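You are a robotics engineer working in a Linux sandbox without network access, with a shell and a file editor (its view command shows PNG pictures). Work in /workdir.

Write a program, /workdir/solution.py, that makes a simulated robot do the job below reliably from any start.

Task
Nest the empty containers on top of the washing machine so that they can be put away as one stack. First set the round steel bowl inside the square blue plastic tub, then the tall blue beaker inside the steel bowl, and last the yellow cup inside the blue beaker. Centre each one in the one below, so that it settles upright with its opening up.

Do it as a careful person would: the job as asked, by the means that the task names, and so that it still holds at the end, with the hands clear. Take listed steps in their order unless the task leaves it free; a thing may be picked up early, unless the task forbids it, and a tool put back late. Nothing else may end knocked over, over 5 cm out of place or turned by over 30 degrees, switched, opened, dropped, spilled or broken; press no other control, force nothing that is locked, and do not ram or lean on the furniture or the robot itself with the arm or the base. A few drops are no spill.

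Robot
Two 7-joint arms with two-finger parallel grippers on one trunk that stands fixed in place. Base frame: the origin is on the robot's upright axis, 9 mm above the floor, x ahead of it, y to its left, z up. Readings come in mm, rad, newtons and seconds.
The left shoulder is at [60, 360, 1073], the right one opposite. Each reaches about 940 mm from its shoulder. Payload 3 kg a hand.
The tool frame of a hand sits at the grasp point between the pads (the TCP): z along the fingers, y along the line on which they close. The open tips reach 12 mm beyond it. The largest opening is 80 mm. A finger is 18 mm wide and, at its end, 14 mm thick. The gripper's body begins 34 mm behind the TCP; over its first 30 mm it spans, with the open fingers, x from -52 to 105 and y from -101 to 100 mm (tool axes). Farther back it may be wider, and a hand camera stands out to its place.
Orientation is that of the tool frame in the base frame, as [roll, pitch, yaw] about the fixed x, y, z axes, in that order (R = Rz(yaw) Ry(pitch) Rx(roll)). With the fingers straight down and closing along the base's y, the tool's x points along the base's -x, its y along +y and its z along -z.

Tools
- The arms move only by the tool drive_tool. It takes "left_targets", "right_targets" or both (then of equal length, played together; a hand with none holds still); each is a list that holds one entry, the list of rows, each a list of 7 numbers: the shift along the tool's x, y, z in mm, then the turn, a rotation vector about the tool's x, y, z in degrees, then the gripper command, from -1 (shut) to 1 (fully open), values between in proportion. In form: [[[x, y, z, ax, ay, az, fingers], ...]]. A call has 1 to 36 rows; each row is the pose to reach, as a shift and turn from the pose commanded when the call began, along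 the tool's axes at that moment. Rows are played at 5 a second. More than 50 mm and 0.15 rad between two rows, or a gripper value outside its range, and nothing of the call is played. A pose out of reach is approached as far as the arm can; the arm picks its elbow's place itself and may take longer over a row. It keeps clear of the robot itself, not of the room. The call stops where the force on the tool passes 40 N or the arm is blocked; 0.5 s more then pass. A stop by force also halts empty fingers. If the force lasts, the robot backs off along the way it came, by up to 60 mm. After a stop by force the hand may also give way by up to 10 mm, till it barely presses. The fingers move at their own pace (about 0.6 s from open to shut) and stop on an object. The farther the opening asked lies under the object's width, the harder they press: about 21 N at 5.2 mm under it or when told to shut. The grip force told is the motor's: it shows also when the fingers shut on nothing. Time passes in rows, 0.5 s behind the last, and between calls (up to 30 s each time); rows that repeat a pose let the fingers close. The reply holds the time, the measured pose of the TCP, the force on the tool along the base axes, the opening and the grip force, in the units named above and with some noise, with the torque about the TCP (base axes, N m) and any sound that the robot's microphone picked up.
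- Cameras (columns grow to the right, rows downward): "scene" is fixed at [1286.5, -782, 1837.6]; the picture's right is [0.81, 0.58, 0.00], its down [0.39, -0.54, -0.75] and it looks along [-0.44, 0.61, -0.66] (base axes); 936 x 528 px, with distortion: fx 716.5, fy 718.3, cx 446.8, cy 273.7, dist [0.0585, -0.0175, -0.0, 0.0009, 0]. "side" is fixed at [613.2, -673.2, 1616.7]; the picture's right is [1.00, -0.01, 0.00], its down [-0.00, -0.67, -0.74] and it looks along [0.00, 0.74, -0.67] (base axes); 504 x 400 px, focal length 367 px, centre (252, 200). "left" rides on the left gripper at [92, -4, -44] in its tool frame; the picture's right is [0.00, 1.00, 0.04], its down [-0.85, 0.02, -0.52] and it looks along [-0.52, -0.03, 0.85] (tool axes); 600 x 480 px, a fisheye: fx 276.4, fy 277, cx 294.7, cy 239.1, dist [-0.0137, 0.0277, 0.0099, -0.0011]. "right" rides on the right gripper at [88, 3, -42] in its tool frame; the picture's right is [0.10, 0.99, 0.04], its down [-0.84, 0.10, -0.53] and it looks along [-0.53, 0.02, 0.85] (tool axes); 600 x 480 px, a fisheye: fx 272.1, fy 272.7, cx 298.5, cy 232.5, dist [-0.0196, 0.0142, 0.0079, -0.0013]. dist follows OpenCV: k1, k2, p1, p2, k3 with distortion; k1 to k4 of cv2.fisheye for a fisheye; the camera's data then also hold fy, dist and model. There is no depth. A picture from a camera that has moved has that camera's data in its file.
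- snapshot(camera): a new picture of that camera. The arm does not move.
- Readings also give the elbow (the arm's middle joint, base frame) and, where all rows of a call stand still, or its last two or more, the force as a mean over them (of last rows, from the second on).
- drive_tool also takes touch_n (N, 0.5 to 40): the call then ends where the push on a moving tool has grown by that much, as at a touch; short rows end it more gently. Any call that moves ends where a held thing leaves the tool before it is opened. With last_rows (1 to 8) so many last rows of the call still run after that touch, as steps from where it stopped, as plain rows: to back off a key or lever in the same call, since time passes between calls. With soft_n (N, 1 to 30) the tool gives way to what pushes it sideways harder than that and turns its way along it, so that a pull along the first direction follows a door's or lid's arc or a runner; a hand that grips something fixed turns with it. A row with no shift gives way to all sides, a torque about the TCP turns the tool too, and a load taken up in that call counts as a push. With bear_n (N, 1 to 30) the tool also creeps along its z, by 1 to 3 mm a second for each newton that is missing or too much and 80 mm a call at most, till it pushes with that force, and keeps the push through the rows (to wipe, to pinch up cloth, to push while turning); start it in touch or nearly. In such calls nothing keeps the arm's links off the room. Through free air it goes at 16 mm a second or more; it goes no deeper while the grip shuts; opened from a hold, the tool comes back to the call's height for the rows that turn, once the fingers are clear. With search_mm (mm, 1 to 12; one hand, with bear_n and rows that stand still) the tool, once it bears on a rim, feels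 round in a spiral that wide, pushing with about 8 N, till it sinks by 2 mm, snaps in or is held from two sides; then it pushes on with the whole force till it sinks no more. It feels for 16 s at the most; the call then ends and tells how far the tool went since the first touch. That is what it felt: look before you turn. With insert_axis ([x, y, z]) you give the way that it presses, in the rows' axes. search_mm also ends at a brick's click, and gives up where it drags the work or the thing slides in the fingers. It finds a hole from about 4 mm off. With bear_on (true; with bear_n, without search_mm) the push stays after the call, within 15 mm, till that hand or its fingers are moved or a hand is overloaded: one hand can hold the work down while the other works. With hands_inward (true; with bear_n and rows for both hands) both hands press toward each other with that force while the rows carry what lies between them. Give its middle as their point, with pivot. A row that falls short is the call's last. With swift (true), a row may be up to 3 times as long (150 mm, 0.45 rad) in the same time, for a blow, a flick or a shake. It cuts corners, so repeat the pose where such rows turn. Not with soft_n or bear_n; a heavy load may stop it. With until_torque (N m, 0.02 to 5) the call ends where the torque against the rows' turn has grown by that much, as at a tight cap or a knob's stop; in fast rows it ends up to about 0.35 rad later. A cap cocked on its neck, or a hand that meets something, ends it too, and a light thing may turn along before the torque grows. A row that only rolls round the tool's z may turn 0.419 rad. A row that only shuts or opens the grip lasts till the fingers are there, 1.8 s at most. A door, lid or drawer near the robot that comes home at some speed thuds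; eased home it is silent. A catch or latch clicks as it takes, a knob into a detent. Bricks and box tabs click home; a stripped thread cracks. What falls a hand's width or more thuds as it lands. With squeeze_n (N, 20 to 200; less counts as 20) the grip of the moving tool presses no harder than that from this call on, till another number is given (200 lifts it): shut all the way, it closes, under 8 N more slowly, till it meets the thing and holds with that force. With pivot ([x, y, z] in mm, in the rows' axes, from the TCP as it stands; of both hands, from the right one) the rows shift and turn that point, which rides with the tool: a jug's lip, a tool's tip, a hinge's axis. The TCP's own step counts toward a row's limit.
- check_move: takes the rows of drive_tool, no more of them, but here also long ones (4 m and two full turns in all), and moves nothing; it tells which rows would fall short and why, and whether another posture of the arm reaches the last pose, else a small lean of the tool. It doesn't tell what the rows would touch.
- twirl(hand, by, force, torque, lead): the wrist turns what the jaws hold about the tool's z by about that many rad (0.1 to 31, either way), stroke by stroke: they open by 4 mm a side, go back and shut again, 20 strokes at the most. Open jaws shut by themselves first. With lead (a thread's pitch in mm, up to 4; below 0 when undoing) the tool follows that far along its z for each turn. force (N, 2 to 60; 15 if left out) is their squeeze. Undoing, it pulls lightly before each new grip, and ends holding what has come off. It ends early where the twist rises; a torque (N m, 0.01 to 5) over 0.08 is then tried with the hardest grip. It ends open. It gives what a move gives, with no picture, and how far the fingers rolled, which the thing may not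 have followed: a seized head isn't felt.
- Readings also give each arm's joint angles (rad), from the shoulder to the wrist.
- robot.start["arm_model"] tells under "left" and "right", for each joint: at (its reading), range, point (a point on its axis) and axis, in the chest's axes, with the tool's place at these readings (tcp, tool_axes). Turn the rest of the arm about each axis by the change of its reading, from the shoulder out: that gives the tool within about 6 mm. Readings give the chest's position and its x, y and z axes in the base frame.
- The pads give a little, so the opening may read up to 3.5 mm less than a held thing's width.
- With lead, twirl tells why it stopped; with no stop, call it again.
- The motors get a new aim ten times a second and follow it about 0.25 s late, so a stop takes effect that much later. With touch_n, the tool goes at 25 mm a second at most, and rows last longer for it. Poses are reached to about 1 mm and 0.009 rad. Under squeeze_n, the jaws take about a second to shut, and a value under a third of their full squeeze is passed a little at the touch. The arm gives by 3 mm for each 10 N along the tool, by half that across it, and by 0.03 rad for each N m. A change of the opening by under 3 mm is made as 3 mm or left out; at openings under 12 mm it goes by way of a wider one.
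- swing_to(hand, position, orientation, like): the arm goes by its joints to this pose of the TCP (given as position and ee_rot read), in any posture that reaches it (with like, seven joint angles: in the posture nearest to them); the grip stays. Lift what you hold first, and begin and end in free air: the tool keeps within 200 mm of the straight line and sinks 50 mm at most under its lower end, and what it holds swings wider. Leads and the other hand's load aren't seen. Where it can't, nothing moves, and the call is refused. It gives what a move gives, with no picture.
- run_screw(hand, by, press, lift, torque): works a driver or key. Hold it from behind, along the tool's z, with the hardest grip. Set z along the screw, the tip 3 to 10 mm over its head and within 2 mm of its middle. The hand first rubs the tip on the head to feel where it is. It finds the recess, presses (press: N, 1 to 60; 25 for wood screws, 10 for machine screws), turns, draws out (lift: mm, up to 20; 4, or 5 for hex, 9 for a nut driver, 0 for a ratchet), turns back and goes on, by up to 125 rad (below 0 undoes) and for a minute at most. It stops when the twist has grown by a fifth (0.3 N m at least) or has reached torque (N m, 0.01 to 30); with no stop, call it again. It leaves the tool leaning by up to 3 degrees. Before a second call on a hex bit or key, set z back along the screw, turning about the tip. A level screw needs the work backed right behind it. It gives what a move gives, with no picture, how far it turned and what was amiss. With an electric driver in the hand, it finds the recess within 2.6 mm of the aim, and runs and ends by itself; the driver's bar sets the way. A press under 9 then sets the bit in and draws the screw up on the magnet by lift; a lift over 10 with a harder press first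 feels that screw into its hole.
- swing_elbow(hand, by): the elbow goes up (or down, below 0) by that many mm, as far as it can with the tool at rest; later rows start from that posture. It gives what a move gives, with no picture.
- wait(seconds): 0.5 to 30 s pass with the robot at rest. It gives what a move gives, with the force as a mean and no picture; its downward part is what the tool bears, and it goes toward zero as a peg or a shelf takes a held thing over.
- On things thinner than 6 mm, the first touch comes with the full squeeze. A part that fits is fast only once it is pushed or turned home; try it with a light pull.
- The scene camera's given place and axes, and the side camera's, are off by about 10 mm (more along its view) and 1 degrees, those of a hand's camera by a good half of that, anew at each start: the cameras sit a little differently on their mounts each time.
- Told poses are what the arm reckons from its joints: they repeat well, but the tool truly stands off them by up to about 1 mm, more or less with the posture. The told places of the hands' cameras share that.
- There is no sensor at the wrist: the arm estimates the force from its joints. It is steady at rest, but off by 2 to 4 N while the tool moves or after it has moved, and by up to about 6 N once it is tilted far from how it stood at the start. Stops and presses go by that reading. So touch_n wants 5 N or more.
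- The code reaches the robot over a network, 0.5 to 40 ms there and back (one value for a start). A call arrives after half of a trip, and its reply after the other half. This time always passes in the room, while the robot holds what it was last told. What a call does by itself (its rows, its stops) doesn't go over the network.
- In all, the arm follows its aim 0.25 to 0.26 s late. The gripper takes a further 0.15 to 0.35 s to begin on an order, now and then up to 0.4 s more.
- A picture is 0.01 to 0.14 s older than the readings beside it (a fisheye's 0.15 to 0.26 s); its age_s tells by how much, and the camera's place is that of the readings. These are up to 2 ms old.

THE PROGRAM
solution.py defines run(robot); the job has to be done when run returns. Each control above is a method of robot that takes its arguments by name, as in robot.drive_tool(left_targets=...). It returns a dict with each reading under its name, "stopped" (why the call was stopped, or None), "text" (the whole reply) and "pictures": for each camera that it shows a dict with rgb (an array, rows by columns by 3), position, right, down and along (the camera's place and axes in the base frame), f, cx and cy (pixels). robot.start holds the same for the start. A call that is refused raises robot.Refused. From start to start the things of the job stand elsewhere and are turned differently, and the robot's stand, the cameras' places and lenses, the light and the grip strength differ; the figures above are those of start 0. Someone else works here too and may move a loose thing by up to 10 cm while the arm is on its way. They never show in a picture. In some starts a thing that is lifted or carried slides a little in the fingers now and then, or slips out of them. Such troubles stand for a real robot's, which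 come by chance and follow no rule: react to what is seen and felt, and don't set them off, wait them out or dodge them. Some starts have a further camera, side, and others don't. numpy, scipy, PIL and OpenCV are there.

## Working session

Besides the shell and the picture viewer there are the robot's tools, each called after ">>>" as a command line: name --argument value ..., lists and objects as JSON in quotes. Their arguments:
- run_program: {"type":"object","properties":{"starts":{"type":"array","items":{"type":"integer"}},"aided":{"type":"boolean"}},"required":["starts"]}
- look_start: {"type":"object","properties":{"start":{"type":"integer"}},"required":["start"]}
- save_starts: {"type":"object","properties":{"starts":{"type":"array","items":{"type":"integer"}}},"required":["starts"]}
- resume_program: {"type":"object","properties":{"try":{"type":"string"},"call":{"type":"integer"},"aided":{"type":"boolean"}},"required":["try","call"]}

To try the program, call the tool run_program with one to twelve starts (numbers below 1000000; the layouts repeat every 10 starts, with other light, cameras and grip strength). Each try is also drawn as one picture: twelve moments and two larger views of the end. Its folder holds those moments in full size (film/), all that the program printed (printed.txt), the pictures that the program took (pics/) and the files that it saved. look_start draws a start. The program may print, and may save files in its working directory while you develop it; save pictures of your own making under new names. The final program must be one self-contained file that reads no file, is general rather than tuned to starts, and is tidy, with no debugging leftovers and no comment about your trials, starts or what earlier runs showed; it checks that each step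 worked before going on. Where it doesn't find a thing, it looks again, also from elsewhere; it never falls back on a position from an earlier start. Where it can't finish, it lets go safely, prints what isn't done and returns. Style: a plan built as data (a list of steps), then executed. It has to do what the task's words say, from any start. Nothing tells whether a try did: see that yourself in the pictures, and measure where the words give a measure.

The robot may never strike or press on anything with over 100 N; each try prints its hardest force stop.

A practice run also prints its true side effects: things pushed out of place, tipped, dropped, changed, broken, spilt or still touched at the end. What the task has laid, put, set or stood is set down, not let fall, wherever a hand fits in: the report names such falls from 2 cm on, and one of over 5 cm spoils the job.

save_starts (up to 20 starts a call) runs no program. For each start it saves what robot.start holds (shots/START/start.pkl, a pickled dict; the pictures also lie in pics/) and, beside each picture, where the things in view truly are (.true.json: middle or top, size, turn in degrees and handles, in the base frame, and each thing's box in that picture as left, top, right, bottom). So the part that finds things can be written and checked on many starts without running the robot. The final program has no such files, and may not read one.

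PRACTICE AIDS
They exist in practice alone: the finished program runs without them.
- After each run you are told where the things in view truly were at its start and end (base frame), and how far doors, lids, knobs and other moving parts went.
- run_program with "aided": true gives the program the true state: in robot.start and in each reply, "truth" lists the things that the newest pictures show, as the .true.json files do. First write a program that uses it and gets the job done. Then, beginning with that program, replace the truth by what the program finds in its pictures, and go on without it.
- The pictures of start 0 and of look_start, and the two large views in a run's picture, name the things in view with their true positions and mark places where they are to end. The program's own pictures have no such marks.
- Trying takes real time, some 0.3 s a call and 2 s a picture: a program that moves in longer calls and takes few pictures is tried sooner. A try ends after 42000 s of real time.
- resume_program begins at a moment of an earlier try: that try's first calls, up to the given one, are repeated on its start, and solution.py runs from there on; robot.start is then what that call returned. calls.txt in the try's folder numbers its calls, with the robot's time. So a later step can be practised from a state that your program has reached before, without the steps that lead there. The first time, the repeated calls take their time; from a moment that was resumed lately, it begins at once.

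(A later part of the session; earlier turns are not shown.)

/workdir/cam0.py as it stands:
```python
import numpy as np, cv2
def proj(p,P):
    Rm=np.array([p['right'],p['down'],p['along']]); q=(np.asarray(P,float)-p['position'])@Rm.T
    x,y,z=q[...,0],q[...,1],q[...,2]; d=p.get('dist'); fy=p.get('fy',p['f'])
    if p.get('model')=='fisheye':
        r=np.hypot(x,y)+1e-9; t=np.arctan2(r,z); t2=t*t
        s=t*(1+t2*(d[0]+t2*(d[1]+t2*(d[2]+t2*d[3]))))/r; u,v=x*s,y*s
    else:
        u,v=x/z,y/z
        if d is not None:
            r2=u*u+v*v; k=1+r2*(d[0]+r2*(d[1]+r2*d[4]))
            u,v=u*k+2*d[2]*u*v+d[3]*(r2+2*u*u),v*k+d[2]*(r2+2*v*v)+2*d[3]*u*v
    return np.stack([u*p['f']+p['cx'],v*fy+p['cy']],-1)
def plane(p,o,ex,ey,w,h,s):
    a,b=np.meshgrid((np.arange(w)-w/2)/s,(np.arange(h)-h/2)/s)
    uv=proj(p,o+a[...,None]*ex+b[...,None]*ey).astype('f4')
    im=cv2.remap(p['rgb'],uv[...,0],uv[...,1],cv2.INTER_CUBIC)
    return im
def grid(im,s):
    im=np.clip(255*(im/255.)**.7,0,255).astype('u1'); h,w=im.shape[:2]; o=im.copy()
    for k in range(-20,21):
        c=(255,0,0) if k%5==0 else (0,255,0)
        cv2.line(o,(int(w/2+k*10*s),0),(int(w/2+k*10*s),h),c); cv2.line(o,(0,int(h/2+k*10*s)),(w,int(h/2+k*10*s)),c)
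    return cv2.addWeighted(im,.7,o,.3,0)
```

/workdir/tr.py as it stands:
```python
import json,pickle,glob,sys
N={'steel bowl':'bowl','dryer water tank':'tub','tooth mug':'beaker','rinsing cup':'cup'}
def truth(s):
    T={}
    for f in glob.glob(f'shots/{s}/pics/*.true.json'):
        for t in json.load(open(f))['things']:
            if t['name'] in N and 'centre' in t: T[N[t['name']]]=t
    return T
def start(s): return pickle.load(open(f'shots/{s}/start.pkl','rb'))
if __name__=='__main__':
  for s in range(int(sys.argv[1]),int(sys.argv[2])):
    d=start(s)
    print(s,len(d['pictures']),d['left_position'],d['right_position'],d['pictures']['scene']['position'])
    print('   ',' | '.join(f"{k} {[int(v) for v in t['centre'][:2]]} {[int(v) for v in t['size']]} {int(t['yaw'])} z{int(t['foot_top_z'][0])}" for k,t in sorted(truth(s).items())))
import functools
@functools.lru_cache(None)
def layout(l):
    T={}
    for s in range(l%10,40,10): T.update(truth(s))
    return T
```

View /workdir/pics/a.png

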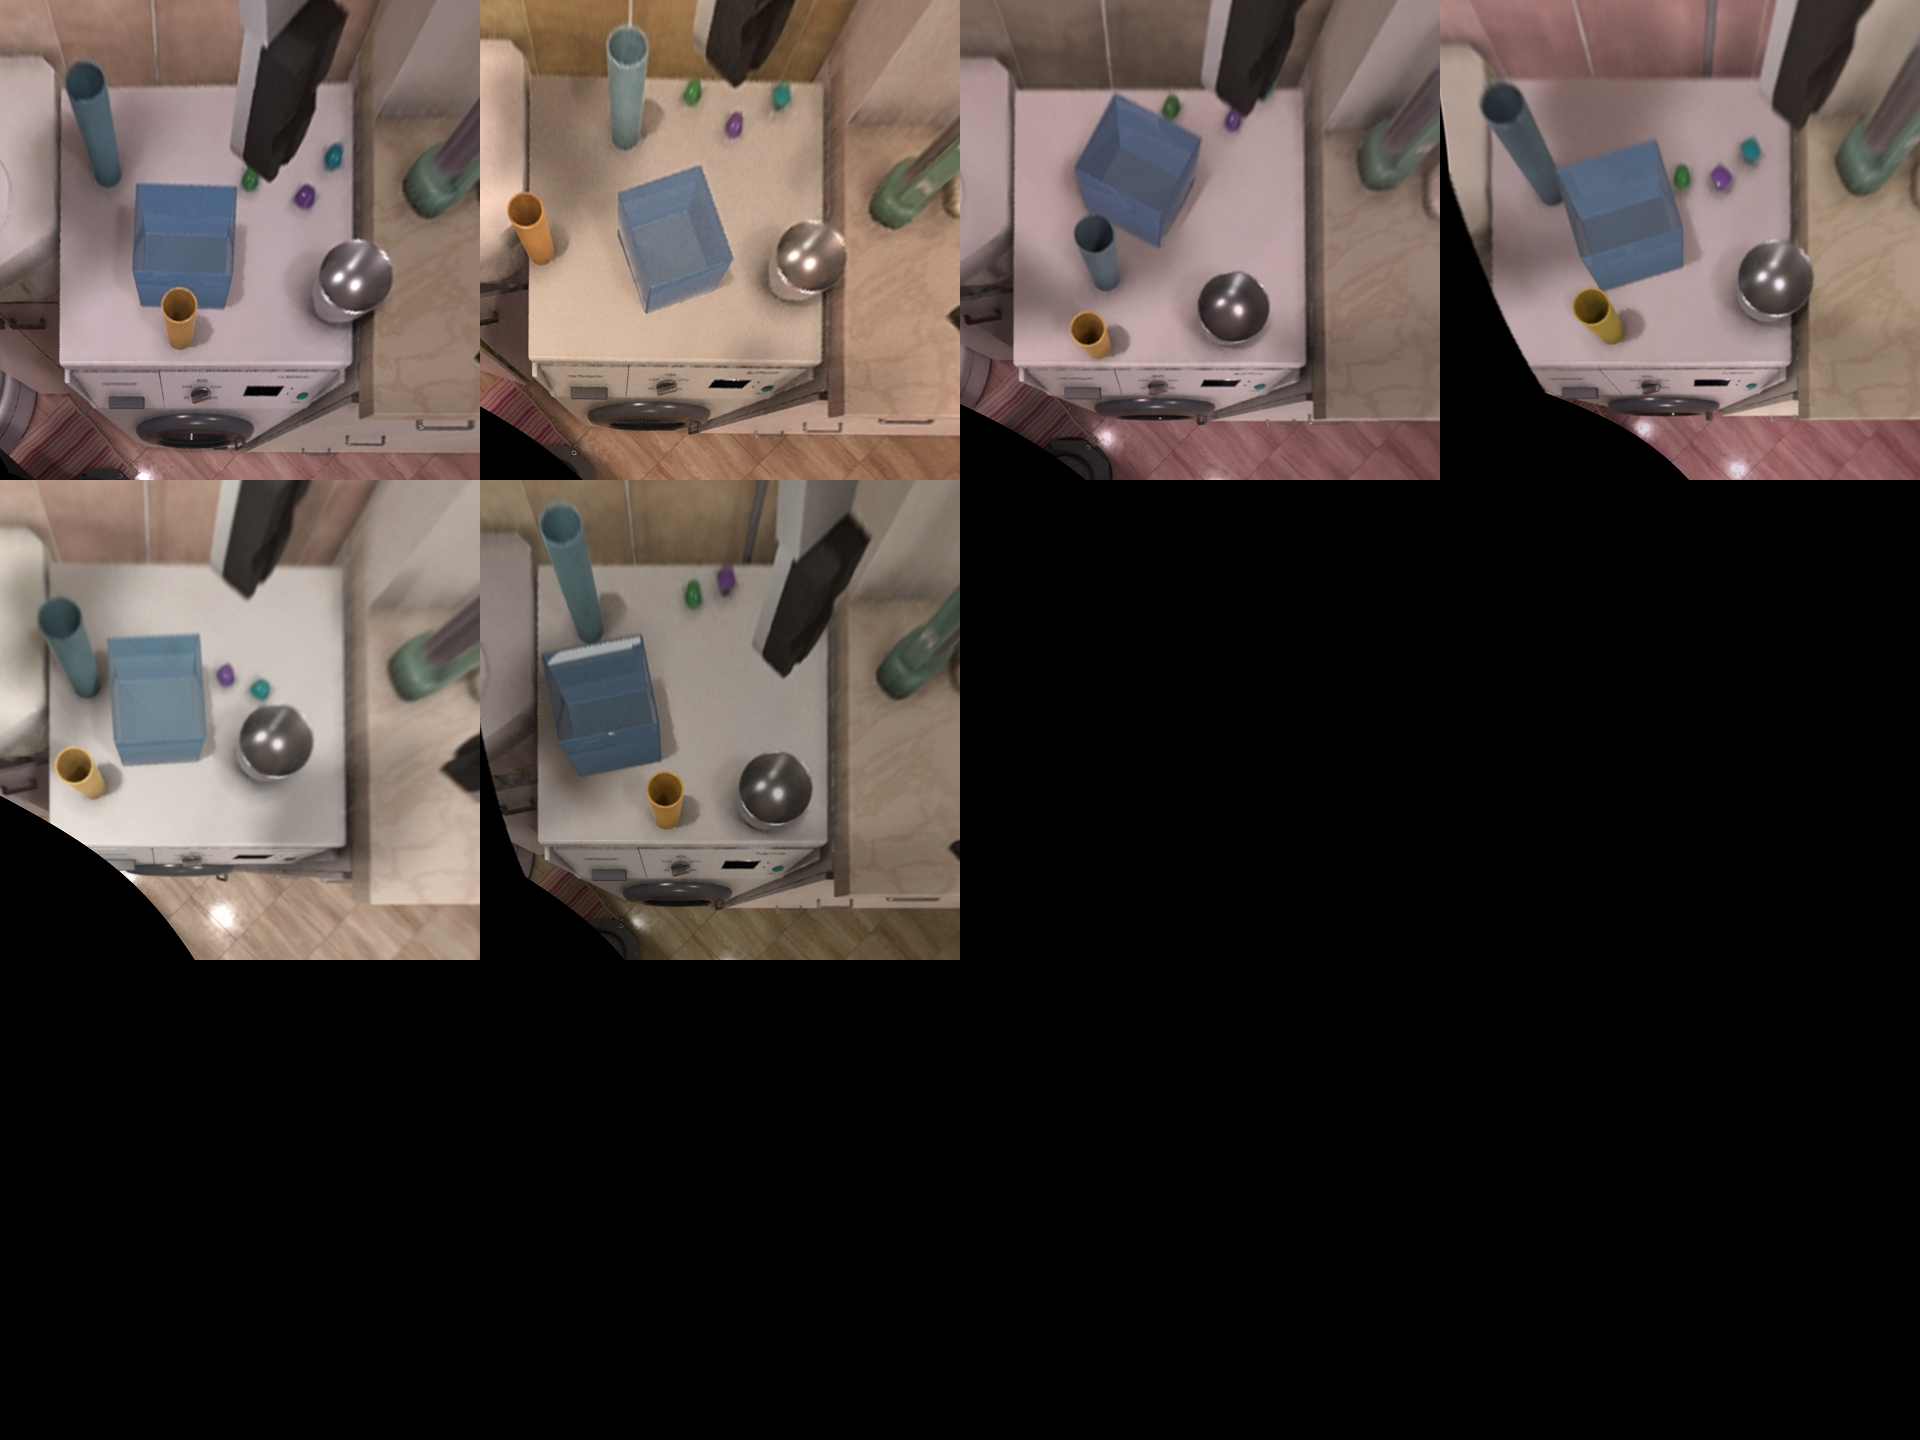

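```bash
cd /workdir; cat >> tr.py <<'E'
import functools
@functools.lru_cache(None)
def layout(l):
    T={}
    for s in range(l%10,40,10): T.update(truth(s))
    return T
E
cat > col.py <<'E'
from tr import *
from cam0 import *
S={k:[] for k in N.values()}; W=[]
for s in range(40):
    d=start(s); T=layout(s)
    for c,p in d['pictures'].items():
        F=np.log(cv2.GaussianBlur(p['rgb'].astype('f4'),(0,0),1)+6); h,w=F.shape[:2]
        for k,t in T.items():
            c0=np.array(t['centre']); a=np.linspace(0,6.28,40); r=t['size'][0]/2
            ring=np.c_[np.cos(a),np.sin(a),0*a]
            i=proj(p,c0+ring*r*.5).round().astype(int); o=proj(p,c0*[1,1,0]+[0,0,t['foot_top_z'][0]]+ring*(r*1.3+30)).round().astype(int)
            if (np.r_[i,o]<0).any() or (np.r_[i,o]>=[w,h]).any(): continue
            wv=np.median(F[o[:,1],o[:,0]],0); v=np.median(F[i[:,1],i[:,0]],0)-wv
            S[k].append([v.mean(),v[2]-v[0],v[1]-(v[0]+v[2])/2]); W.append([wv.mean(),wv[2]-wv[0],wv[1]-(wv[0]+wv[2])/2])
np.set_printoptions(precision=2,suppress=True)
for k,v in list(S.items())+[('white',W)]: print(k,len(v)); print(np.percentile(v,[1,5,50,95,99],axis=0).T)
E
python3 col.py
```

```text
bowl 151
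[[-1.   -0.87 -0.52 -0.03  0.11]
 [-0.28 -0.14 -0.02  0.07  0.15]
 [-0.05 -0.03 -0.01  0.03  0.06]]
tub 158
[[-0.65 -0.54 -0.23 -0.04  0.03]
 [-0.    0.11  0.39  0.48  0.5 ]
 [-0.03 -0.02  0.03  0.1   0.12]]
beaker 156
[[-1.22 -0.63 -0.26 -0.03  0.06]
 [-0.15  0.06  0.28  0.38  0.43]
 [ 0.02  0.03  0.07  0.11  0.14]]
cup 158
[[-1.72 -1.26 -0.44 -0.14  0.01]
 [-1.23 -1.01 -0.66 -0.4  -0.08]
 [ 0.02  0.09  0.18  0.33  0.46]]
white 623
[[ 4.43  4.59  4.95  5.3   5.39]
 [-0.44 -0.29 -0.14  0.07  0.22]
 [-0.14 -0.11 -0.03  0.03  0.07]]
```

```bash
cd /workdir; mkdir -p src; cat > src/p1.py <<'E'
"""Nest the steel bowl, the blue beaker and the yellow cup in the blue tub.

The containers are found by fitting their outlines to the pictures. The job
is a list of steps; each step is checked by sight and touch before the next.
Lengths are in mm and angles in degrees unless a name says otherwise.
"""
import itertools
from collections import namedtuple

import cv2
import numpy as np
from scipy.spatial.transform import Rotation

UP = np.array([0.0, 0.0, 1.0])
HANDS = ("left", "right")
MACHINE_HEIGHT = 850.0  # of a standard machine; only the seed for measuring it


# ------------------------------------------------------------------ geometry

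def unit(v):
    return v / (np.linalg.norm(v, axis=-1, keepdims=True) + 1e-12)


def turn(axis, angle):
    return Rotation.from_euler(axis, angle, degrees=True).as_matrix()


def turn_by(vector):
    return cv2.Rodrigues(np.radians(np.asarray(vector, float)))[0]


def turn_of(matrix):
    return Rotation.from_matrix(matrix).as_rotvec(degrees=True)


def heading(v):
    return np.degrees(np.arctan2(v[1], v[0]))


def toward(angle):
    return np.array([np.cos(np.radians(angle)), np.sin(np.radians(angle)), 0.0])


def wrapped(angle):
    return (angle + 180.0) % 360.0 - 180.0


def apart(a, b):
    """Level distance between two points."""
    return float(np.hypot(*(a - b)[:2]))


def level_grid(reach, step):
    ticks = np.arange(-int(reach / step), int(reach / step) + 1) * step
    return np.array([(x, y, 0.0) for x in ticks for y in ticks])


class Pose:
    """A rigid placement: position p and rotation R."""

    def __init__(self, p, R=np.eye(3)):
        self.p, self.R = np.array(p, float), np.array(R, float)

    def __matmul__(self, other):
        return Pose(self.outward(other.p), self.R @ other.R)

    def inverse(self):
        return Pose(-self.R.T @ self.p, self.R.T)

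    def outward(self, points):
        return np.asarray(points) @ self.R.T + self.p

    def inward(self, points):
        return (points - self.p) @ self.R

    def shifted(self, by):
        return Pose(self.p + by, self.R)

    def nudged(self, change, about):
        """Shifted by change[:3] and turned by change[3:] about a point."""
        R = turn_by(change[3:])
        return Pose(about + R @ (self.p - about) + change[:3], R @ self.R)

    @property
    def tilt(self):
        return float(np.degrees(np.arccos(np.clip(self.R[2, 2], -1, 1))))


class Container:
    """An open vessel. Its section is a rectangle (core) grown by a radius
    that varies with the height (profile); its frame is at its foot's middle.
    hue weighs the log colours so that it stands out from a white ground."""

    def __init__(self, name, profile, wall, floor, hue=None, core=(0, 0)):
        self.name, self.wall, self.floor = name, wall, floor
        self.levels, self.radii = np.array(profile, float).T
        self.core = np.array(core, float)
        self.is_round = not self.core.any()
        self.hue = None if hue is None else np.array(hue, np.float32)
        self.scale = np.ones(3)
        self.pose = None

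    @property
    def height(self):
        return self.levels[-1] * self.scale[2]

    @property
    def radius(self):
        return (self.radii[-1] + np.hypot(*self.core)) * self.scale[0]

    def radius_at(self, z):
        return np.interp(z / self.scale[2], self.levels, self.radii) * self.scale[0]

    def middle(self, pose=None):
        return (pose or self.pose).outward(UP * self.height / 2)

    def mouth(self, pose=None):
        return (pose or self.pose).outward(UP * self.height)

    def ring(self, z, radius, count=48):
        """Points round the section, at nominal size."""
        angles = (np.arange(count) + 0.5) * 2 * np.pi / count
        spokes = np.c_[np.cos(angles), np.sin(angles)]
        return np.c_[np.sign(spokes) * self.core + radius * spokes, np.full(count, z)]

    def skin(self, count=48):
        return np.vstack([self.ring(z, r, count) for z, r in zip(self.levels, self.radii)])

    def distance(self, points, pose=None, solid=False):
        """From points to the vessel's wall and floor, or to its whole bulk."""
        q = (pose or self.pose).inward(points) / self.scale
        over = np.abs(q[..., :2]) - self.core
        out = (np.linalg.norm(np.maximum(over, 0), axis=-1) + np.minimum(over.max(-1), 0)
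               - np.interp(q[..., 2], self.levels, self.radii))
        beyond = np.maximum(q[..., 2] - self.levels[-1], -q[..., 2])
        if solid:
            return (np.hypot(np.maximum(out, 0), np.maximum(beyond, 0))
                    + np.minimum(np.maximum(out, beyond), 0))
        to_wall = np.hypot(np.maximum(np.abs(out + self.wall / 2) - self.wall / 2, 0),
                           np.maximum(beyond, 0))
        return np.minimum(to_wall, np.hypot(np.maximum(out, 0), q[..., 2]))


def containers():
    """Nominal shapes; their true sizes are measured in the pictures."""
    return {c.name: c for c in (
        Container("tub", [(0, 3), (70, 3)], 3, 4, hue=(-1, 0, 1), core=(72, 82)),
        Container("cup", [(0, 24), (3, 25.5), (75, 30)], 2.5, 4, hue=(0.4, 0.6, -1)),
        Container("beaker", [(0, 26.5), (3, 28), (95, 33)], 2.5, 5, hue=(-1.3, 0.5, 0.8)),
        Container("bowl", [(0, 30), (6, 39), (22, 52.5), (56, 64)], 2.0, 4))}


def block(xs, ys, zs, step=9.0):
    """Points on the faces of a box."""
    ticks = [np.linspace(a, b, int(np.ceil((b - a) / step)) + 1) for a, b in (xs, ys, zs)]
    points = np.stack(np.meshgrid(*ticks), -1).reshape(-1, 3)
    return points[((points == points.min(0)) | (points == points.max(0))).any(1)]


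HAND_BOXES = (((-20, 20), (-101, 101), (-60, -34)), ((-32, 32), (-104, 104), (-125, -60)),
              ((-55, -30), (-18, 18), (-95, -44)), ((-55, 55), (-55, 55), (-200, -110)))
CAMERA_BOXES = (((78, 112), (-20, 20), (-92, -38)), ((30, 80), (-10, 10), (-105, -70)))


def finger_boxes(opening):
    half = opening / 2
    parts = ((0, 14, -8, 12), (5, 20, -20, -8), (10, 27, -34, -20))
    return [((-10, 10), tuple(sorted((side * (half + a), side * (half + b)))), (z0, z1))
            for side in (-1, 1) for a, b, z0, z1 in parts]


E
cat > src/p2.py <<'E'
# -------------------------------------------------------------------- vision

Contour = namedtuple("Contour", "points tangents is_outline")
Sighting = namedtuple("Sighting", "view thing points pixels normals tried")


class View:
    """A picture with its camera; for a hand's camera also the tool's pose."""

    def __init__(self, camera, picture, tool=None, opening=80.0):
        self.camera, self.tool, self.opening = camera, tool, opening
        axes = np.array([picture[k] for k in ("right", "down", "along")], float).T
        self.told = self.pose = Pose(picture["position"], axes)
        self.focal = np.array([picture["f"], picture.get("fy", picture["f"])])
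        self.centre = np.array([picture["cx"], picture["cy"]])
        self.fisheye = picture.get("model") == "fisheye"
        self.dist = np.array(picture.get("dist", np.zeros(5)), float)
        rgb = np.asarray(picture["rgb"], np.float32)
        self.sharp = cv2.GaussianBlur(rgb, (0, 0), 0.7) + 8
        self.soft = np.log(cv2.GaussianBlur(rgb, (0, 0), 1.3) + 8)
        self.size = np.array(rgb.shape[1::-1])
        self.lens_radius = np.inf
        if self.fisheye:
            rows, columns = np.nonzero(self.sharp.max(-1) > 35)
            radii = np.hypot(columns - self.centre[0], rows - self.centre[1])
            self.lens_radius = np.percentile(radii, 99.7) if len(radii) else 0.0

    def correct(self, mount_error):
        self.pose = self.told @ Pose(mount_error[:3], turn_by(mount_error[3:]))

    def project(self, points):
        q, k = self.pose.inward(points), self.dist
        if self.fisheye:
            r = np.hypot(q[..., 0], q[..., 1]) + 1e-9
            t = np.minimum(np.arctan2(r, q[..., 2]), 1.7)
            s = t * t
            xy = q[..., :2] * (t * (1 + s * (k[0] + s * (k[1] + s * (k[2] + s * k[3])))) / r)[..., None]
        else:
            xy = np.clip(q[..., :2] / np.maximum(q[..., 2:], 1e-3), -1.3, 1.3)
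            s = (xy * xy).sum(-1, keepdims=True)
            skew = k[[3, 2]]
            xy = xy * (1 + s * (k[0] + s * (k[1] + s * k[4])) + 2 * (xy @ skew)[..., None]) + s * skew
        return xy * self.focal + self.centre

    def in_frame(self, pixels, margin=5):
        return (((pixels > margin) & (pixels < self.size - 1 - margin)).all(-1)
                & (np.linalg.norm(pixels - self.centre, axis=-1) < self.lens_radius - margin))

    def mm_per_pixel(self, point):
        return np.linalg.norm(point - self.pose.p) / self.focal[0]

    def hidden(self, points, others):
        """Which points lie behind other containers or the camera's own hand."""
        ways = self.pose.p - points
        lengths = np.linalg.norm(ways, axis=1)[:, None]
        steps = np.minimum(np.arange(5.0, min(lengths.max(), 600), 3.0), lengths)
        rays = points[:, None] + unit(ways)[:, None] * steps[..., None]
        hidden = np.zeros(len(points), bool)
        for other in others:
            hidden |= (other.distance(rays) < 2.0).any(1)
        if self.tool is not None:
            rays = self.tool.inward(rays)
            for box in np.array([*HAND_BOXES[:2], *finger_boxes(self.opening)]):
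                hidden |= ((rays > box[:, 0] - 3) & (rays < box[:, 1] + 3)).all(-1).any(1)
        return hidden


def sample(image, pixels):
    flat = pixels.reshape(len(pixels), -1, 2).astype(np.float32)
    values = cv2.remap(image, flat, None, cv2.INTER_LINEAR, borderMode=cv2.BORDER_REPLICATE)
    return values.reshape(*pixels.shape[:-1], 3)


def spread(loop, eye, count):
    """Points and tangents evenly along a closed polygon, as seen from eye."""
    loop = np.vstack([loop, loop[:1]])
    length = np.r_[0, np.cumsum(np.linalg.norm(np.diff(unit(loop - eye), axis=0), axis=1))]
    at = np.interp((np.arange(count) + 0.5) / count * length[-1], length, np.arange(len(loop)))
    index = at.astype(int)
    sides = np.diff(loop, axis=0)[index]
    return loop[index] + sides * (at - index)[:, None], unit(sides)


def contour(view, thing, pose, count, others=None):
    """The edges that the thing would show: its outline and its near rim.
    With others given, the parts that something hides are left out."""
    eye = pose.inward(view.pose.p) / thing.scale
    skin = thing.skin(96 if thing.is_round else 16)
    ahead = unit(skin.mean(0) - eye)
    across = unit(np.cross(ahead, [0.31, 0.59, 0.07]))
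    seen = (skin - eye) @ np.array([across, np.cross(ahead, across), ahead]).T
    flat = seen[:, :2] / np.maximum(seen[:, 2:], 3.0)
    hull = cv2.convexHull(1000 * flat.astype(np.float32), returnPoints=False)[:, 0]
    points, tangents = spread(skin[hull], eye, count)
    is_outline = np.ones(count, bool)
    if thing.is_round and eye[2] > thing.levels[-1] + 8:
        rim, along = spread(thing.ring(thing.levels[-1], thing.radii[-1] - thing.wall, 96), eye, count * 2 // 3)
        slope = np.diff(thing.radii)[-1] / np.diff(thing.levels)[-1]
        near = ((unit(rim * [1, 1, 0]) - slope * UP) * unit(eye - rim)).sum(1) > 0.08
        points, tangents = np.vstack([points, rim[near]]), np.vstack([tangents, along[near]])
        is_outline = np.r_[is_outline, np.zeros(near.sum(), bool)]
    keep = slice(None) if others is None else ~view.hidden(pose.outward(points * thing.scale), others)
    return Contour(points[keep], tangents[keep], is_outline[keep])


def drawn(view, thing, pose, edges, shifts=0.0):
    """Pixels of a contour with their tangents and outward normals."""
    points = pose.outward(edges.points * thing.scale) + shifts
    pixels = view.project(points)
    along = unit(view.project(points + edges.tangents @ pose.R.T) - pixels)
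    return pixels, along, along[..., ::-1] * [1, -1]


def likeness(view, thing, pose, shifts, slack, others=None):
    """For each shift of the pose, how well the picture shows the contour
    within slack: about 0.7 on the thing and about 0 on anything else."""
    edges = contour(view, thing, pose, 40, others)
    if len(edges.points) < 10:
        return np.zeros(len(shifts))
    pixels, along, normals = drawn(view, thing, pose, edges, shifts[:, None])
    gap = np.clip(slack / view.mm_per_pixel(thing.middle(pose)), 2.0, 12.0)

    def contrast(way):
        step = sample(view.soft, pixels - gap * way) - sample(view.soft, pixels + gap * way)
        size = np.linalg.norm(step, axis=-1) * 0.6
        return size if thing.hue is None else np.where(edges.is_outline, step @ thing.hue, size)

    over, beside = contrast(normals), np.abs(contrast(along))
    score = np.maximum((over - beside) / (np.abs(over) + beside + 0.08), -0.4)
    shown = view.in_frame(pixels)
    return (score * shown).sum(1) / np.maximum(shown.sum(1), 28)


def sight(view, thing, pose, reach, others):
    """The picture's edges within reach pixels of the contour."""
    edges = contour(view, thing, pose, 120, others)
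    pixels, along, normals = drawn(view, thing, pose, edges)
    shown = view.in_frame(pixels)
    points, is_outline = edges.points[shown], edges.is_outline[shown]
    pixels, along, normals = pixels[shown], along[shown], normals[shown]
    if not len(points):
        return Sighting(view, thing, points, pixels, normals, 0)
    offsets = np.arange(-reach - 1.5, reach + 1.6, 0.5)
    lines = pixels[:, None] + offsets[:, None] * normals[:, None]
    colours = np.mean([sample(view.sharp, lines + k * along[:, None]) for k in (-1.5, 0, 1.5)], axis=0)
    step = (colours[:, :-4] - colours[:, 4:]) / colours.mean(1, keepdims=True)
    strength = np.linalg.norm(step, axis=-1) * 0.6
    offsets, lines = offsets[2:-2], lines[:, 2:-2]
    if thing.hue is not None:
        tint = (sample(view.soft, lines - 2 * normals[:, None])
                - sample(view.soft, lines + 2 * normals[:, None])) @ thing.hue
        merit = np.where(is_outline[:, None], np.maximum(tint, 0) + 0.15 * np.minimum(strength, 0.3), strength)
    else:
        merit = np.sqrt(strength)
    before, here, after = strength[:, :-2], strength[:, 1:-1], strength[:, 2:]
    peaks = (here > before) & (here >= after) & (here > 0.03)
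    merit = merit[:, 1:-1] * peaks * np.exp(-0.7 * (offsets[1:-1] / reach) ** 2)
    best = np.arange(len(points)), merit.argmax(1)
    bend = np.minimum(before[best] - 2 * here[best] + after[best], -1e-6)
    found = offsets[1:-1][best[1]] + 0.25 * (before[best] - after[best]) / bend
    good = merit[best] > 0
    return Sighting(view, thing, points[good], (pixels + found[:, None] * normals)[good],
                    normals[good], len(points))


def misses(sighting, pose):
    """How many pixels each sighted edge lies off the contour."""
    pixels = sighting.view.project(pose.outward(sighting.points * sighting.thing.scale))
    return ((pixels - sighting.pixels) * sighting.normals).sum(1)


def tolerance(sighting, pose):
    """Pixels by which a true edge may miss: blur, or from close by the shape's error."""
    return max(1.0, 0.7 / sighting.view.mm_per_pixel(sighting.thing.middle(pose)))


def agreement(sighting, pose):
    """The share of the visible contour that has an edge on it."""
    return (np.abs(misses(sighting, pose)) < tolerance(sighting, pose)).sum() / max(sighting.tried, 50)


def robust_solve(residuals, spreads, x, scales):
    """Gauss-Newton with a zero-mean prior on x; one round for each outlier scale."""
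    for scale in scales:
        r = residuals(x)
        J = np.array([residuals(x + 0.01 * d) - r for d in np.diag(spreads)]).T / 0.01
        weights = 0.5 / (1 + (r / scale) ** 2) ** 2
        step = np.linalg.solve((J.T * weights) @ J + np.eye(len(x)), (J.T * weights) @ r + x / spreads)
        x = x - step * spreads
    return x


def fit(views, thing, pose, spreads, others, reaches=(7, 4, 2.5), about=None):
    """The pose near the given one that suits the pictures, and its agreement.
    spreads tell how freely it may shift and turn along the base axes."""
    about = thing.middle(pose) if about is None else about
    change = np.zeros(6)
    for reach in reaches:
        sightings = [sight(v, thing, pose.nudged(change, about), reach, others) for v in views]
        change = robust_solve(
            lambda x: np.concatenate([misses(s, pose.nudged(x, about)) for s in sightings]),
            np.array(spreads, float), change, (reach, 0.7 * reach, 0.5 * reach))
    pose = pose.nudged(change, about)
    shares = [agreement(s, pose) for s in sightings]
    return pose, np.average(shares, weights=[s.tried + 1e-6 for s in sightings])


def standing(thing, rise=0.01):
    """Spreads for a thing that stands upright."""
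    return (30, 30, rise, 0.01, 0.01, 0.01 if thing.is_round else 10)


def scan(views, thing, around, reach, allowed, others=None, loose=0):
    """The upright pose at the height of around, and within reach of it, that
    looks most like the thing. The views may disagree by loose grid steps."""
    step, side = (6.0, 15) if thing.is_round else (10.0, 9)
    patch, patches = level_grid(step * (side // 2) + 1, step), level_grid(reach + 44, step * side)
    count = int(round(np.sqrt(len(patches))))

    def as_map(values):
        values = np.reshape(values, (count, count, side, side, -1))
        return values.transpose(0, 2, 1, 3, 4).reshape(count * side, count * side, -1)

    spots = around + patches[:, None] + patch
    wanted = allowed(spots)
    best, best_pose = -np.inf, None
    for yaw in [0] if thing.is_round else range(0, 180, 12):
        R, total = turn("z", yaw), 0
        for view in views:
            scores = as_map([likeness(view, thing, Pose(around + at, R), patch, step, others)
                             if use.any() else np.zeros(len(patch))
                             for at, use in zip(patches, wanted)])[..., 0]
            eased = cv2.dilate(scores, np.ones((2 * loose + 1,) * 2, np.uint8))
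            total = total + np.maximum(0.8 * eased + 0.2 * scores, 0.15)
        total = total / len(views) * as_map(wanted)[..., 0]
        index = np.unravel_index(total.argmax(), total.shape)
        if total[index] > best:
            best, best_pose = total[index], Pose(as_map(spots)[index], R)
    return best_pose, best


E
cat > t1.py <<'E'
import sys,time
exec(open('src/p1.py').read()+open('src/p2.py').read())
from tr import *
from multiprocessing import Pool
def one(s):
    d=start(s); T=layout(s); C=containers(); t0=time.time()
    V=[View(c,p,Pose(d[c+'_position'],Rotation.from_euler('xyz',d[c+'_ee_rot']).as_matrix()) if c in HANDS else None) for c,p in d['pictures'].items() if c!='side']
    out=f'{s}: '; done=[]
    for k,c in C.items():
        def allowed(P):
            ok=(np.minimum(np.hypot(P[...,0]-60,P[...,1]-360),np.hypot(P[...,0]-60,P[...,1]+360))<980)&(P[...,0]>200)
            for o in done: ok&=o.distance(P+UP*40,solid=True)>c.radius*.7
            return ok
        pose,sc=scan(V,c,C['tub'].pose.p if done else np.array([500,0,850.]),550 if done else 1100,allowed,loose=2)
        c.pose=pose
        q=[]
        for v in V:
            g=level_grid(24,4); p0=pose.shifted(g[likeness(v,c,pose,g,4,done).argmax()])
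            p1,a=fit([v],c,p0,standing(c,15),done); q.append(round(float(a),2))
        done.append(c)
        out+=f"{k} e{apart(pose.p,np.array(T[k]['centre'])):.0f} s{sc:.2f} {q} "+(f"y{wrapped(2*(heading(pose.R[:,0])-T[k]['yaw']))/2:.0f} " if k=='tub' else '')
    return out+f'{time.time()-t0:.0f}s'
with Pool(2) as P:
    for o in P.imap(one,range(40)): print(o)
E
OMP_NUM_THREADS=1 OPENBLAS_NUM_THREADS=1 python3 t1.py
```

```text
0: tub e9 s0.66 [0.95, 0.89, 0.92] y-3 cup e6 s0.69 [0.73, 0.7, 0.71] beaker e12 s0.64 [0.78, 0.76, 0.89] bowl e9 s0.43 [0.84, 0.6, 0.79] 14s
1: tub e7 s0.66 [0.96, 0.91, 0.94] y-2 cup e1 s0.70 [0.74, 0.61, 0.87] beaker e5 s0.56 [0.94, 0.67, 0.81] bowl e1 s0.39 [0.93, 0.74, 0.85] 14s
2: tub e21 s0.63 [0.89, 0.91, 0.98] y-3 cup e12 s0.69 [0.77, 0.78, 0.74] beaker e19 s0.62 [0.74, 0.94, 0.73] bowl e15 s0.36 [0.82, 0.92, 0.83] 14s
3: tub e3 s0.68 [0.94, 0.98, 0.89] y0 cup e13 s0.65 [0.92, 0.84, 0.79] beaker e16 s0.59 [0.97, 0.95, 0.87] bowl e8 s0.41 [0.8, 0.85, 0.9] 14s
4: tub e14 s0.51 [0.78, 0.72, 0.91] y4 cup e8 s0.50 [0.7, 0.18, 0.56] beaker e10 s0.43 [0.9, 0.0, 0.85] bowl e15 s0.48 [0.73, 0.85, 0.83] 14s
5: tub e7 s0.67 [0.95, 0.87, 0.93] y0 cup e0 s0.69 [0.69, 0.68, 0.6] beaker e4 s0.60 [0.88, 0.68, 0.73] bowl e5 s0.53 [0.92, 0.73, 0.84] 14s
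6: tub e11 s0.67 [0.76, 0.97, 0.98] y1 cup e7 s0.71 [0.78, 0.61, 0.78] beaker e5 s0.59 [0.79, 0.91, 0.82] bowl e16 s0.45 [0.88, 0.71, 0.84] 13s
7: tub e4 s0.57 [0.66, 0.95, 0.85] y-3 cup e7 s0.60 [0.68, 0.61, 0.86] beaker e8 s0.54 [0.78, 0.68, 0.8] bowl e7 s0.52 [0.97, 0.8, 0.83] 14s
8: tub e13 s0.55 [0.96, 1.0, 0.85] y6 cup e5 s0.62 [0.94, 0.91, 0.81] beaker e9 s0.58 [0.96, 0.96, 0.77] bowl e17 s0.43 [0.87, 0.81, 0.79] 13s
9: tub e10 s0.66 [0.85, 0.95, 0.99] y3 cup e5 s0.72 [0.59, 0.66, 0.81] beaker e13 s0.67 [0.73, 0.82, 0.79] bowl e11 s0.44 [0.79, 0.92, 0.52] 13s
10: tub e1 s0.65 [0.84, 0.97, 0.97] y-3 cup e6 s0.70 [0.69, 0.66, 0.65] beaker e16 s0.59 [0.88, 0.84, 0.73] bowl e7 s0.39 [0.71, 0.71, 0.89] 14s
11: tub e6 s0.64 [0.97, 0.96, 0.91] y-2 cup e4 s0.72 [0.68, 0.67, 0.71] beaker e8 s0.60 [0.86, 0.87, 0.76] bowl e11 s0.41 [0.86, 0.8, 0.6] 14s
12: tub e1 s0.61 [0.94, 0.93, 0.94] y-3 cup e4 s0.70 [0.78, 0.82, 0.74] beaker e4 s0.69 [0.8, 0.96, 0.9] bowl e5 s0.41 [0.88, 0.91, 0.87] 14s
13: tub e3 s0.67 [1.0, 0.97, 0.92] y0 cup e3 s0.52 [0.84, 0.59, 0.79] beaker e14 s0.48 [0.9, 0.89, 0.82] bowl e11 s0.37 [0.73, 0.73, 0.57] 14s
14: tub e13 s0.54 [0.78, 0.88, 0.95] y4 cup e14 s0.49 [0.8, 0.8, 0.88] beaker e13 s0.35 [0.92, 0.06, 0.84] bowl e9 s0.41 [0.82, 0.88, 0.8] 13s
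15: tub e8 s0.64 [0.97, 0.95, 0.92] y0 cup e2 s0.64 [0.74, 0.69, 0.74] beaker e3 s0.59 [0.74, 0.75, 0.78] bowl e7 s0.52 [0.9, 0.86, 0.91] 13s
16: tub e4 s0.66 [0.79, 0.89, 0.99] y1 cup e5 s0.64 [0.69, 0.7, 0.65] beaker e3 s0.62 [0.87, 0.82, 0.71] bowl e13 s0.40 [0.82, 0.75, 0.81] 13s
17: tub e13 s0.64 [0.88, 0.97, 0.86] y-3 cup e6 s0.69 [0.83, 0.69, 0.74] beaker e8 s0.58 [0.79, 0.84, 0.92] bowl e15 s0.52 [0.84, 0.73, 0.92] 13s
18: tub e9 s0.52 [0.98, 0.98, 0.91] y6 cup e12 s0.66 [0.75, 0.71, 0.76] beaker e16 s0.53 [0.78, 0.79, 0.76] bowl e8 s0.40 [0.65, 0.82, 0.76] 13s
19: tub e8 s0.64 [0.99, 0.94, 0.88] y3 cup e7 s0.62 [0.72, 0.69, 0.75] beaker e11 s0.58 [0.94, 0.94, 0.76] bowl e12 s0.40 [0.46, 0.88, 0.79] 12s
20: tub e9 s0.61 [0.97, 1.0, 0.97] y-3 cup e3 s0.46 [0.47, 0.7, 0.67] beaker e12 s0.47 [0.73, 0.8, 0.92] bowl e7 s0.30 [0.68, 0.71, 0.83] 12s
21: tub e7 s0.63 [0.97, 0.98, 0.92] y-2 cup e1 s0.66 [0.71, 0.67, 0.68] beaker e4 s0.56 [0.89, 0.89, 0.74] bowl e5 s0.44 [0.81, 0.85, 0.82] 12s
22: tub e10 s0.63 [0.97, 0.93, 0.9] y-3 cup e2 s0.61 [0.75, 0.73, 0.7] beaker e15 s0.66 [0.97, 0.89, 0.86] bowl e12 s0.42 [0.73, 0.9, 0.79] 12s
23: tub e3 s0.72 [0.82, 0.97, 0.76] y0 cup e4 s0.73 [0.67, 0.78, 0.73] beaker e3 s0.65 [0.79, 0.82, 0.75] bowl e3 s0.38 [0.93, 0.8, 0.73] 12s
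24: tub e11 s0.58 [0.97, 0.94, 0.89] y4 cup e8 s0.72 [0.81, 0.77, 1.0] beaker e8 s0.50 [0.72, 0.0, 0.86] bowl e7 s0.53 [0.8, 0.94, 0.91] 12s
25: tub e7 s0.66 [0.97, 0.77, 0.84] y0 cup e6 s0.75 [0.71, 0.59, 0.72] beaker e4 s0.60 [0.83, 0.69, 0.67] bowl e5 s0.50 [0.86, 0.86, 0.79] 12s
26: tub e6 s0.68 [0.88, 0.97, 0.97] y1 cup e11 s0.67 [0.73, 0.72, 0.78] beaker e14 s0.56 [0.97, 0.98, 0.81] bowl e13 s0.49 [0.92, 0.85, 0.88] 12s
27: tub e6 s0.64 [0.83, 0.95, 0.78] y-3 cup e9 s0.68 [0.6, 0.65, 0.65] beaker e8 s0.54 [0.91, 0.65, 0.61] bowl e5 s0.54 [0.88, 0.88, 0.78] 12s
28: tub e11 s0.54 [0.91, 1.0, 0.92] y6 cup e9 s0.71 [0.69, 0.74, 0.71] beaker e7 s0.59 [0.86, 0.89, 0.65] bowl e7 s0.46 [0.88, 0.82, 0.86] 13s
29: tub e8 s0.64 [0.84, 0.95, 0.92] y3 cup e1 s0.73 [0.75, 0.73, 0.83] beaker e3 s0.65 [0.93, 0.78, 0.96] bowl e13 s0.45 [0.82, 0.9, 0.89] 13s
30: tub e1 s0.68 [1.0, 0.89, 0.96] y-3 cup e8 s0.73 [0.75, 0.69, 0.68] beaker e5 s0.65 [0.87, 0.94, 0.92] bowl e7 s0.43 [0.91, 0.77, 0.79] 12s
31: tub e8 s0.65 [0.93, 0.89, 0.99] y-2 cup e7 s0.56 [0.65, 0.92, 0.67] beaker e17 s0.46 [0.69, 0.58, 0.83] bowl e30 s0.34 [0.86, 0.79, 0.68] 12s
32: tub e10 s0.63 [0.82, 0.91, 0.74] y-3 cup e7 s0.76 [0.86, 0.79, 0.8] beaker e4 s0.66 [0.86, 0.88, 0.97] bowl e11 s0.41 [0.84, 0.82, 0.83] 12s
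33: tub e13 s0.62 [0.81, 0.99, 1.0] y0 cup e6 s0.45 [0.58, 0.84, 0.73] beaker e12 s0.53 [0.73, 0.62, 0.77] bowl e6 s0.37 [0.83, 0.74, 0.87] 12s
34: tub e11 s0.60 [0.83, 0.86, 0.97] y4 cup e8 s0.66 [0.65, 0.89, 0.81] beaker e13 s0.55 [0.62, 1.0, 0.96] bowl e10 s0.44 [0.84, 0.88, 0.89] 12s
35: tub e8 s0.64 [0.96, 0.92, 0.84] y0 cup e6 s0.67 [0.82, 0.77, 0.79] beaker e6 s0.56 [0.83, 0.69, 0.7] bowl e7 s0.50 [0.84, 0.77, 0.91] 12s
36: tub e11 s0.69 [0.88, 1.0, 0.96] y1 cup e7 s0.72 [0.81, 0.66, 0.78] beaker e10 s0.63 [0.86, 0.86, 0.85] bowl e8 s0.41 [0.86, 0.78, 0.87] 12s
37: tub e9 s0.58 [0.99, 0.99, 0.84] y-3 cup e11 s0.64 [0.68, 0.79, 0.67] beaker e15 s0.51 [0.9, 0.8, 0.7] bowl e7 s0.48 [0.8, 0.9, 0.79] 12s
38: tub e3 s0.55 [0.88, 0.98, 0.95] y6 cup e8 s0.60 [0.8, 0.73, 0.77] beaker e10 s0.44 [0.9, 0.8, 0.73] bowl e5 s0.45 [0.77, 0.86, 0.88] 13s
39: tub e2 s0.61 [0.72, 1.0, 0.95] y3 cup e7 s0.63 [0.84, 0.82, 0.62] beaker e6 s0.52 [0.86, 0.93, 0.69] bowl e2 s0.47 [0.88, 0.89, 0.83] 13s
```

```bash
cd /workdir; cat > dbg.py <<'E'
import pickle,glob
from PIL import Image
np.set_printoptions(precision=2,suppress=True,linewidth=170)
def load(f):
    v=pickle.load(open(f,'rb')); c=v['cam']; r=v['read']
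    V=View(c,v['pic'],*((Pose(r[c+'_position'],Rotation.from_euler('xyz',r[c+'_ee_rot']).as_matrix()),r[c+'_gripper_width']) if c in HANDS else ()))
    V.rgb=v['pic']['rgb']; V.name=f; return V
def overlay(view,thing,pose,others,size=480,reach=3,text=''):
    e=contour(view,thing,pose,120,others); px,_,_=drawn(view,thing,pose,e); s=sight(view,thing,pose,reach,others)
    al=view.project(pose.outward(thing.skin())); lo,hi=al.min(0),al.max(0); c=(lo+hi)/2; k=size/((hi-lo).max()+30)
    M=np.array([[k,0,size/2-k*c[0]],[0,k,size/2-k*c[1]]]); im=cv2.warpAffine((255*(view.rgb/255.)**.75).astype('u1'),M,(size,size),flags=cv2.INTER_CUBIC)
    for p in px@M[:,:2].T+M[:,2]: cv2.circle(im,(int(round(p[0])),int(round(p[1]))),1,(255,0,0),-1)
    for p in s.pixels@M[:,:2].T+M[:,2]: cv2.circle(im,(int(round(p[0])),int(round(p[1]))),1,(0,255,0),-1)
    cv2.putText(im,f'{agreement(s,pose):.2f} '+text,(5,18),0,.6,(255,255,0),2)
    return im
def sheet(L,n,f='pics/a.png'):
    L=list(L); L+=[L[0]*0]*(-len(L)%n); Image.fromarray(np.vstack([np.hstack(L[i:i+n]) for i in range(0,len(L),n)])).save(f)
E
cat > t2.py <<'E'
exec(open('src/p1.py').read()+open('src/p2.py').read()+open('dbg.py').read())
from tr import *
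T=layout(6); C=containers()
T=truth(6)
for k,c in C.items(): c.pose=Pose([*T[k]['centre'][:2],850],turn('z',T[k]['yaw']))
V=[load(f'runs/002_start6/v{i:02d}.pkl') for i in (1,2,3,4,6,7,8,9,10,13)]+[load('runs/003_start6/v01.pkl')]
S=[]
for v in V:
    for k,c in C.items():
        oth=[o for o in C.values() if o is not c]
        g=level_grid(16,2); p0=c.pose.shifted(g[likeness(v,c,c.pose,g,3,oth).argmax()])
        p1,a=fit([v],c,p0,standing(c,8),oth)
        if a>.5: S.append(sight(v,c,p1,2.5,oth))
P0={k:c.pose for k,c in C.items()}
def res(x):
    for v in V: v.correct(x[:6] if v.camera=='left' else x[6:12])
    for i,(k,c) in enumerate(C.items()):
        y=x[13+6*i:19+6*i]; c.pose=P0[k].nudged(np.array([y[0],y[1],x[12],0,0,y[2]]),P0[k].p); c.scale=1+np.array([y[3],y[3] if c.is_round else y[4],y[5]])
    return np.concatenate([misses(s,s.thing.pose) for s in S])
sp=np.array([4,4,4,.5,.5,.5]*2+[10]+[10,10,5,.03,.03,.03]*4)
x=robust_solve(res,sp,0*sp,(10,5,2,1))
for it in range(2):
    res(x); S=[sight(s.view,s.thing,s.thing.pose,2.5,[o for o in C.values() if o is not s.thing]) for s in S]
    x=robust_solve(res,sp,x,(1.5,1)); print(x[:13]); print(x[13:].reshape(4,6), np.median(abs(res(x))))
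for k,c in C.items(): print(k,[(round(float(agreement(s,c.pose)),2),round(float(np.median(misses(s,c.pose))),2)) for s in S if s.thing is c])
sel=[(0,'bowl'),(1,'bowl'),(2,'bowl'),(10,'bowl'),(4,'beaker'),(5,'beaker'),(6,'cup'),(7,'cup'),(3,'tub'),(4,'tub'),(6,'tub'),(3,'bowl')]
sheet([overlay(V[i],C[k],C[k].pose,[o for o in C.values() if o is not C[k]],reach=4) for i,k in sel],4)
E
python3 t2.py
```

```text
[-6.83 -0.3  -0.41  0.55  0.17 -0.49 11.01 -2.76  0.73 -0.04 -0.44  0.56  0.11]
[[-1.46  0.27 -0.1  -0.01 -0.01 -0.  ]
 [-0.61  0.87 -0.12 -0.02  0.    0.01]
 [-1.89 -0.89 -0.43 -0.03  0.    0.01]
 [-1.94  1.    1.8  -0.02  0.   -0.01]] 0.4993728974322137
[-6.8  -0.31 -0.46  0.54  0.17 -0.49 11.04 -2.67  0.71 -0.05 -0.44  0.54  0.27]
[[-1.5   0.27 -0.1  -0.01 -0.01 -0.  ]
 [-0.6   0.88  0.5  -0.02  0.    0.01]
 [-1.9  -0.88 -3.86 -0.02  0.    0.01]
 [-2.06  1.    0.14 -0.02  0.   -0.01]] 0.49810316152019707
tub [(0.95, 0.01), (0.83, 0.36), (0.84, -0.05), (0.79, -0.59), (0.91, 0.17), (0.59, 0.33), (0.83, -0.02), (0.85, 0.04), (0.47, -0.45), (0.97, -0.13), (0.83, 0.18)]
cup [(1.0, -0.0), (0.36, -1.21), (0.73, -0.38), (0.68, -0.04), (0.87, -0.08), (0.81, 0.16)]
beaker [(1.0, -0.15), (0.85, 0.16), (0.62, -0.01), (0.81, -0.1), (0.52, -0.33), (0.68, -0.2), (0.71, -0.16), (0.71, -0.25)]
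bowl [(0.52, 0.53), (0.66, -0.49), (0.5, 0.07), (0.74, -0.22), (0.67, 0.21), (0.72, -0.31), (0.61, -0.37), (0.79, -0.12), (0.75, -0.02), (0.63, -0.01)]
```

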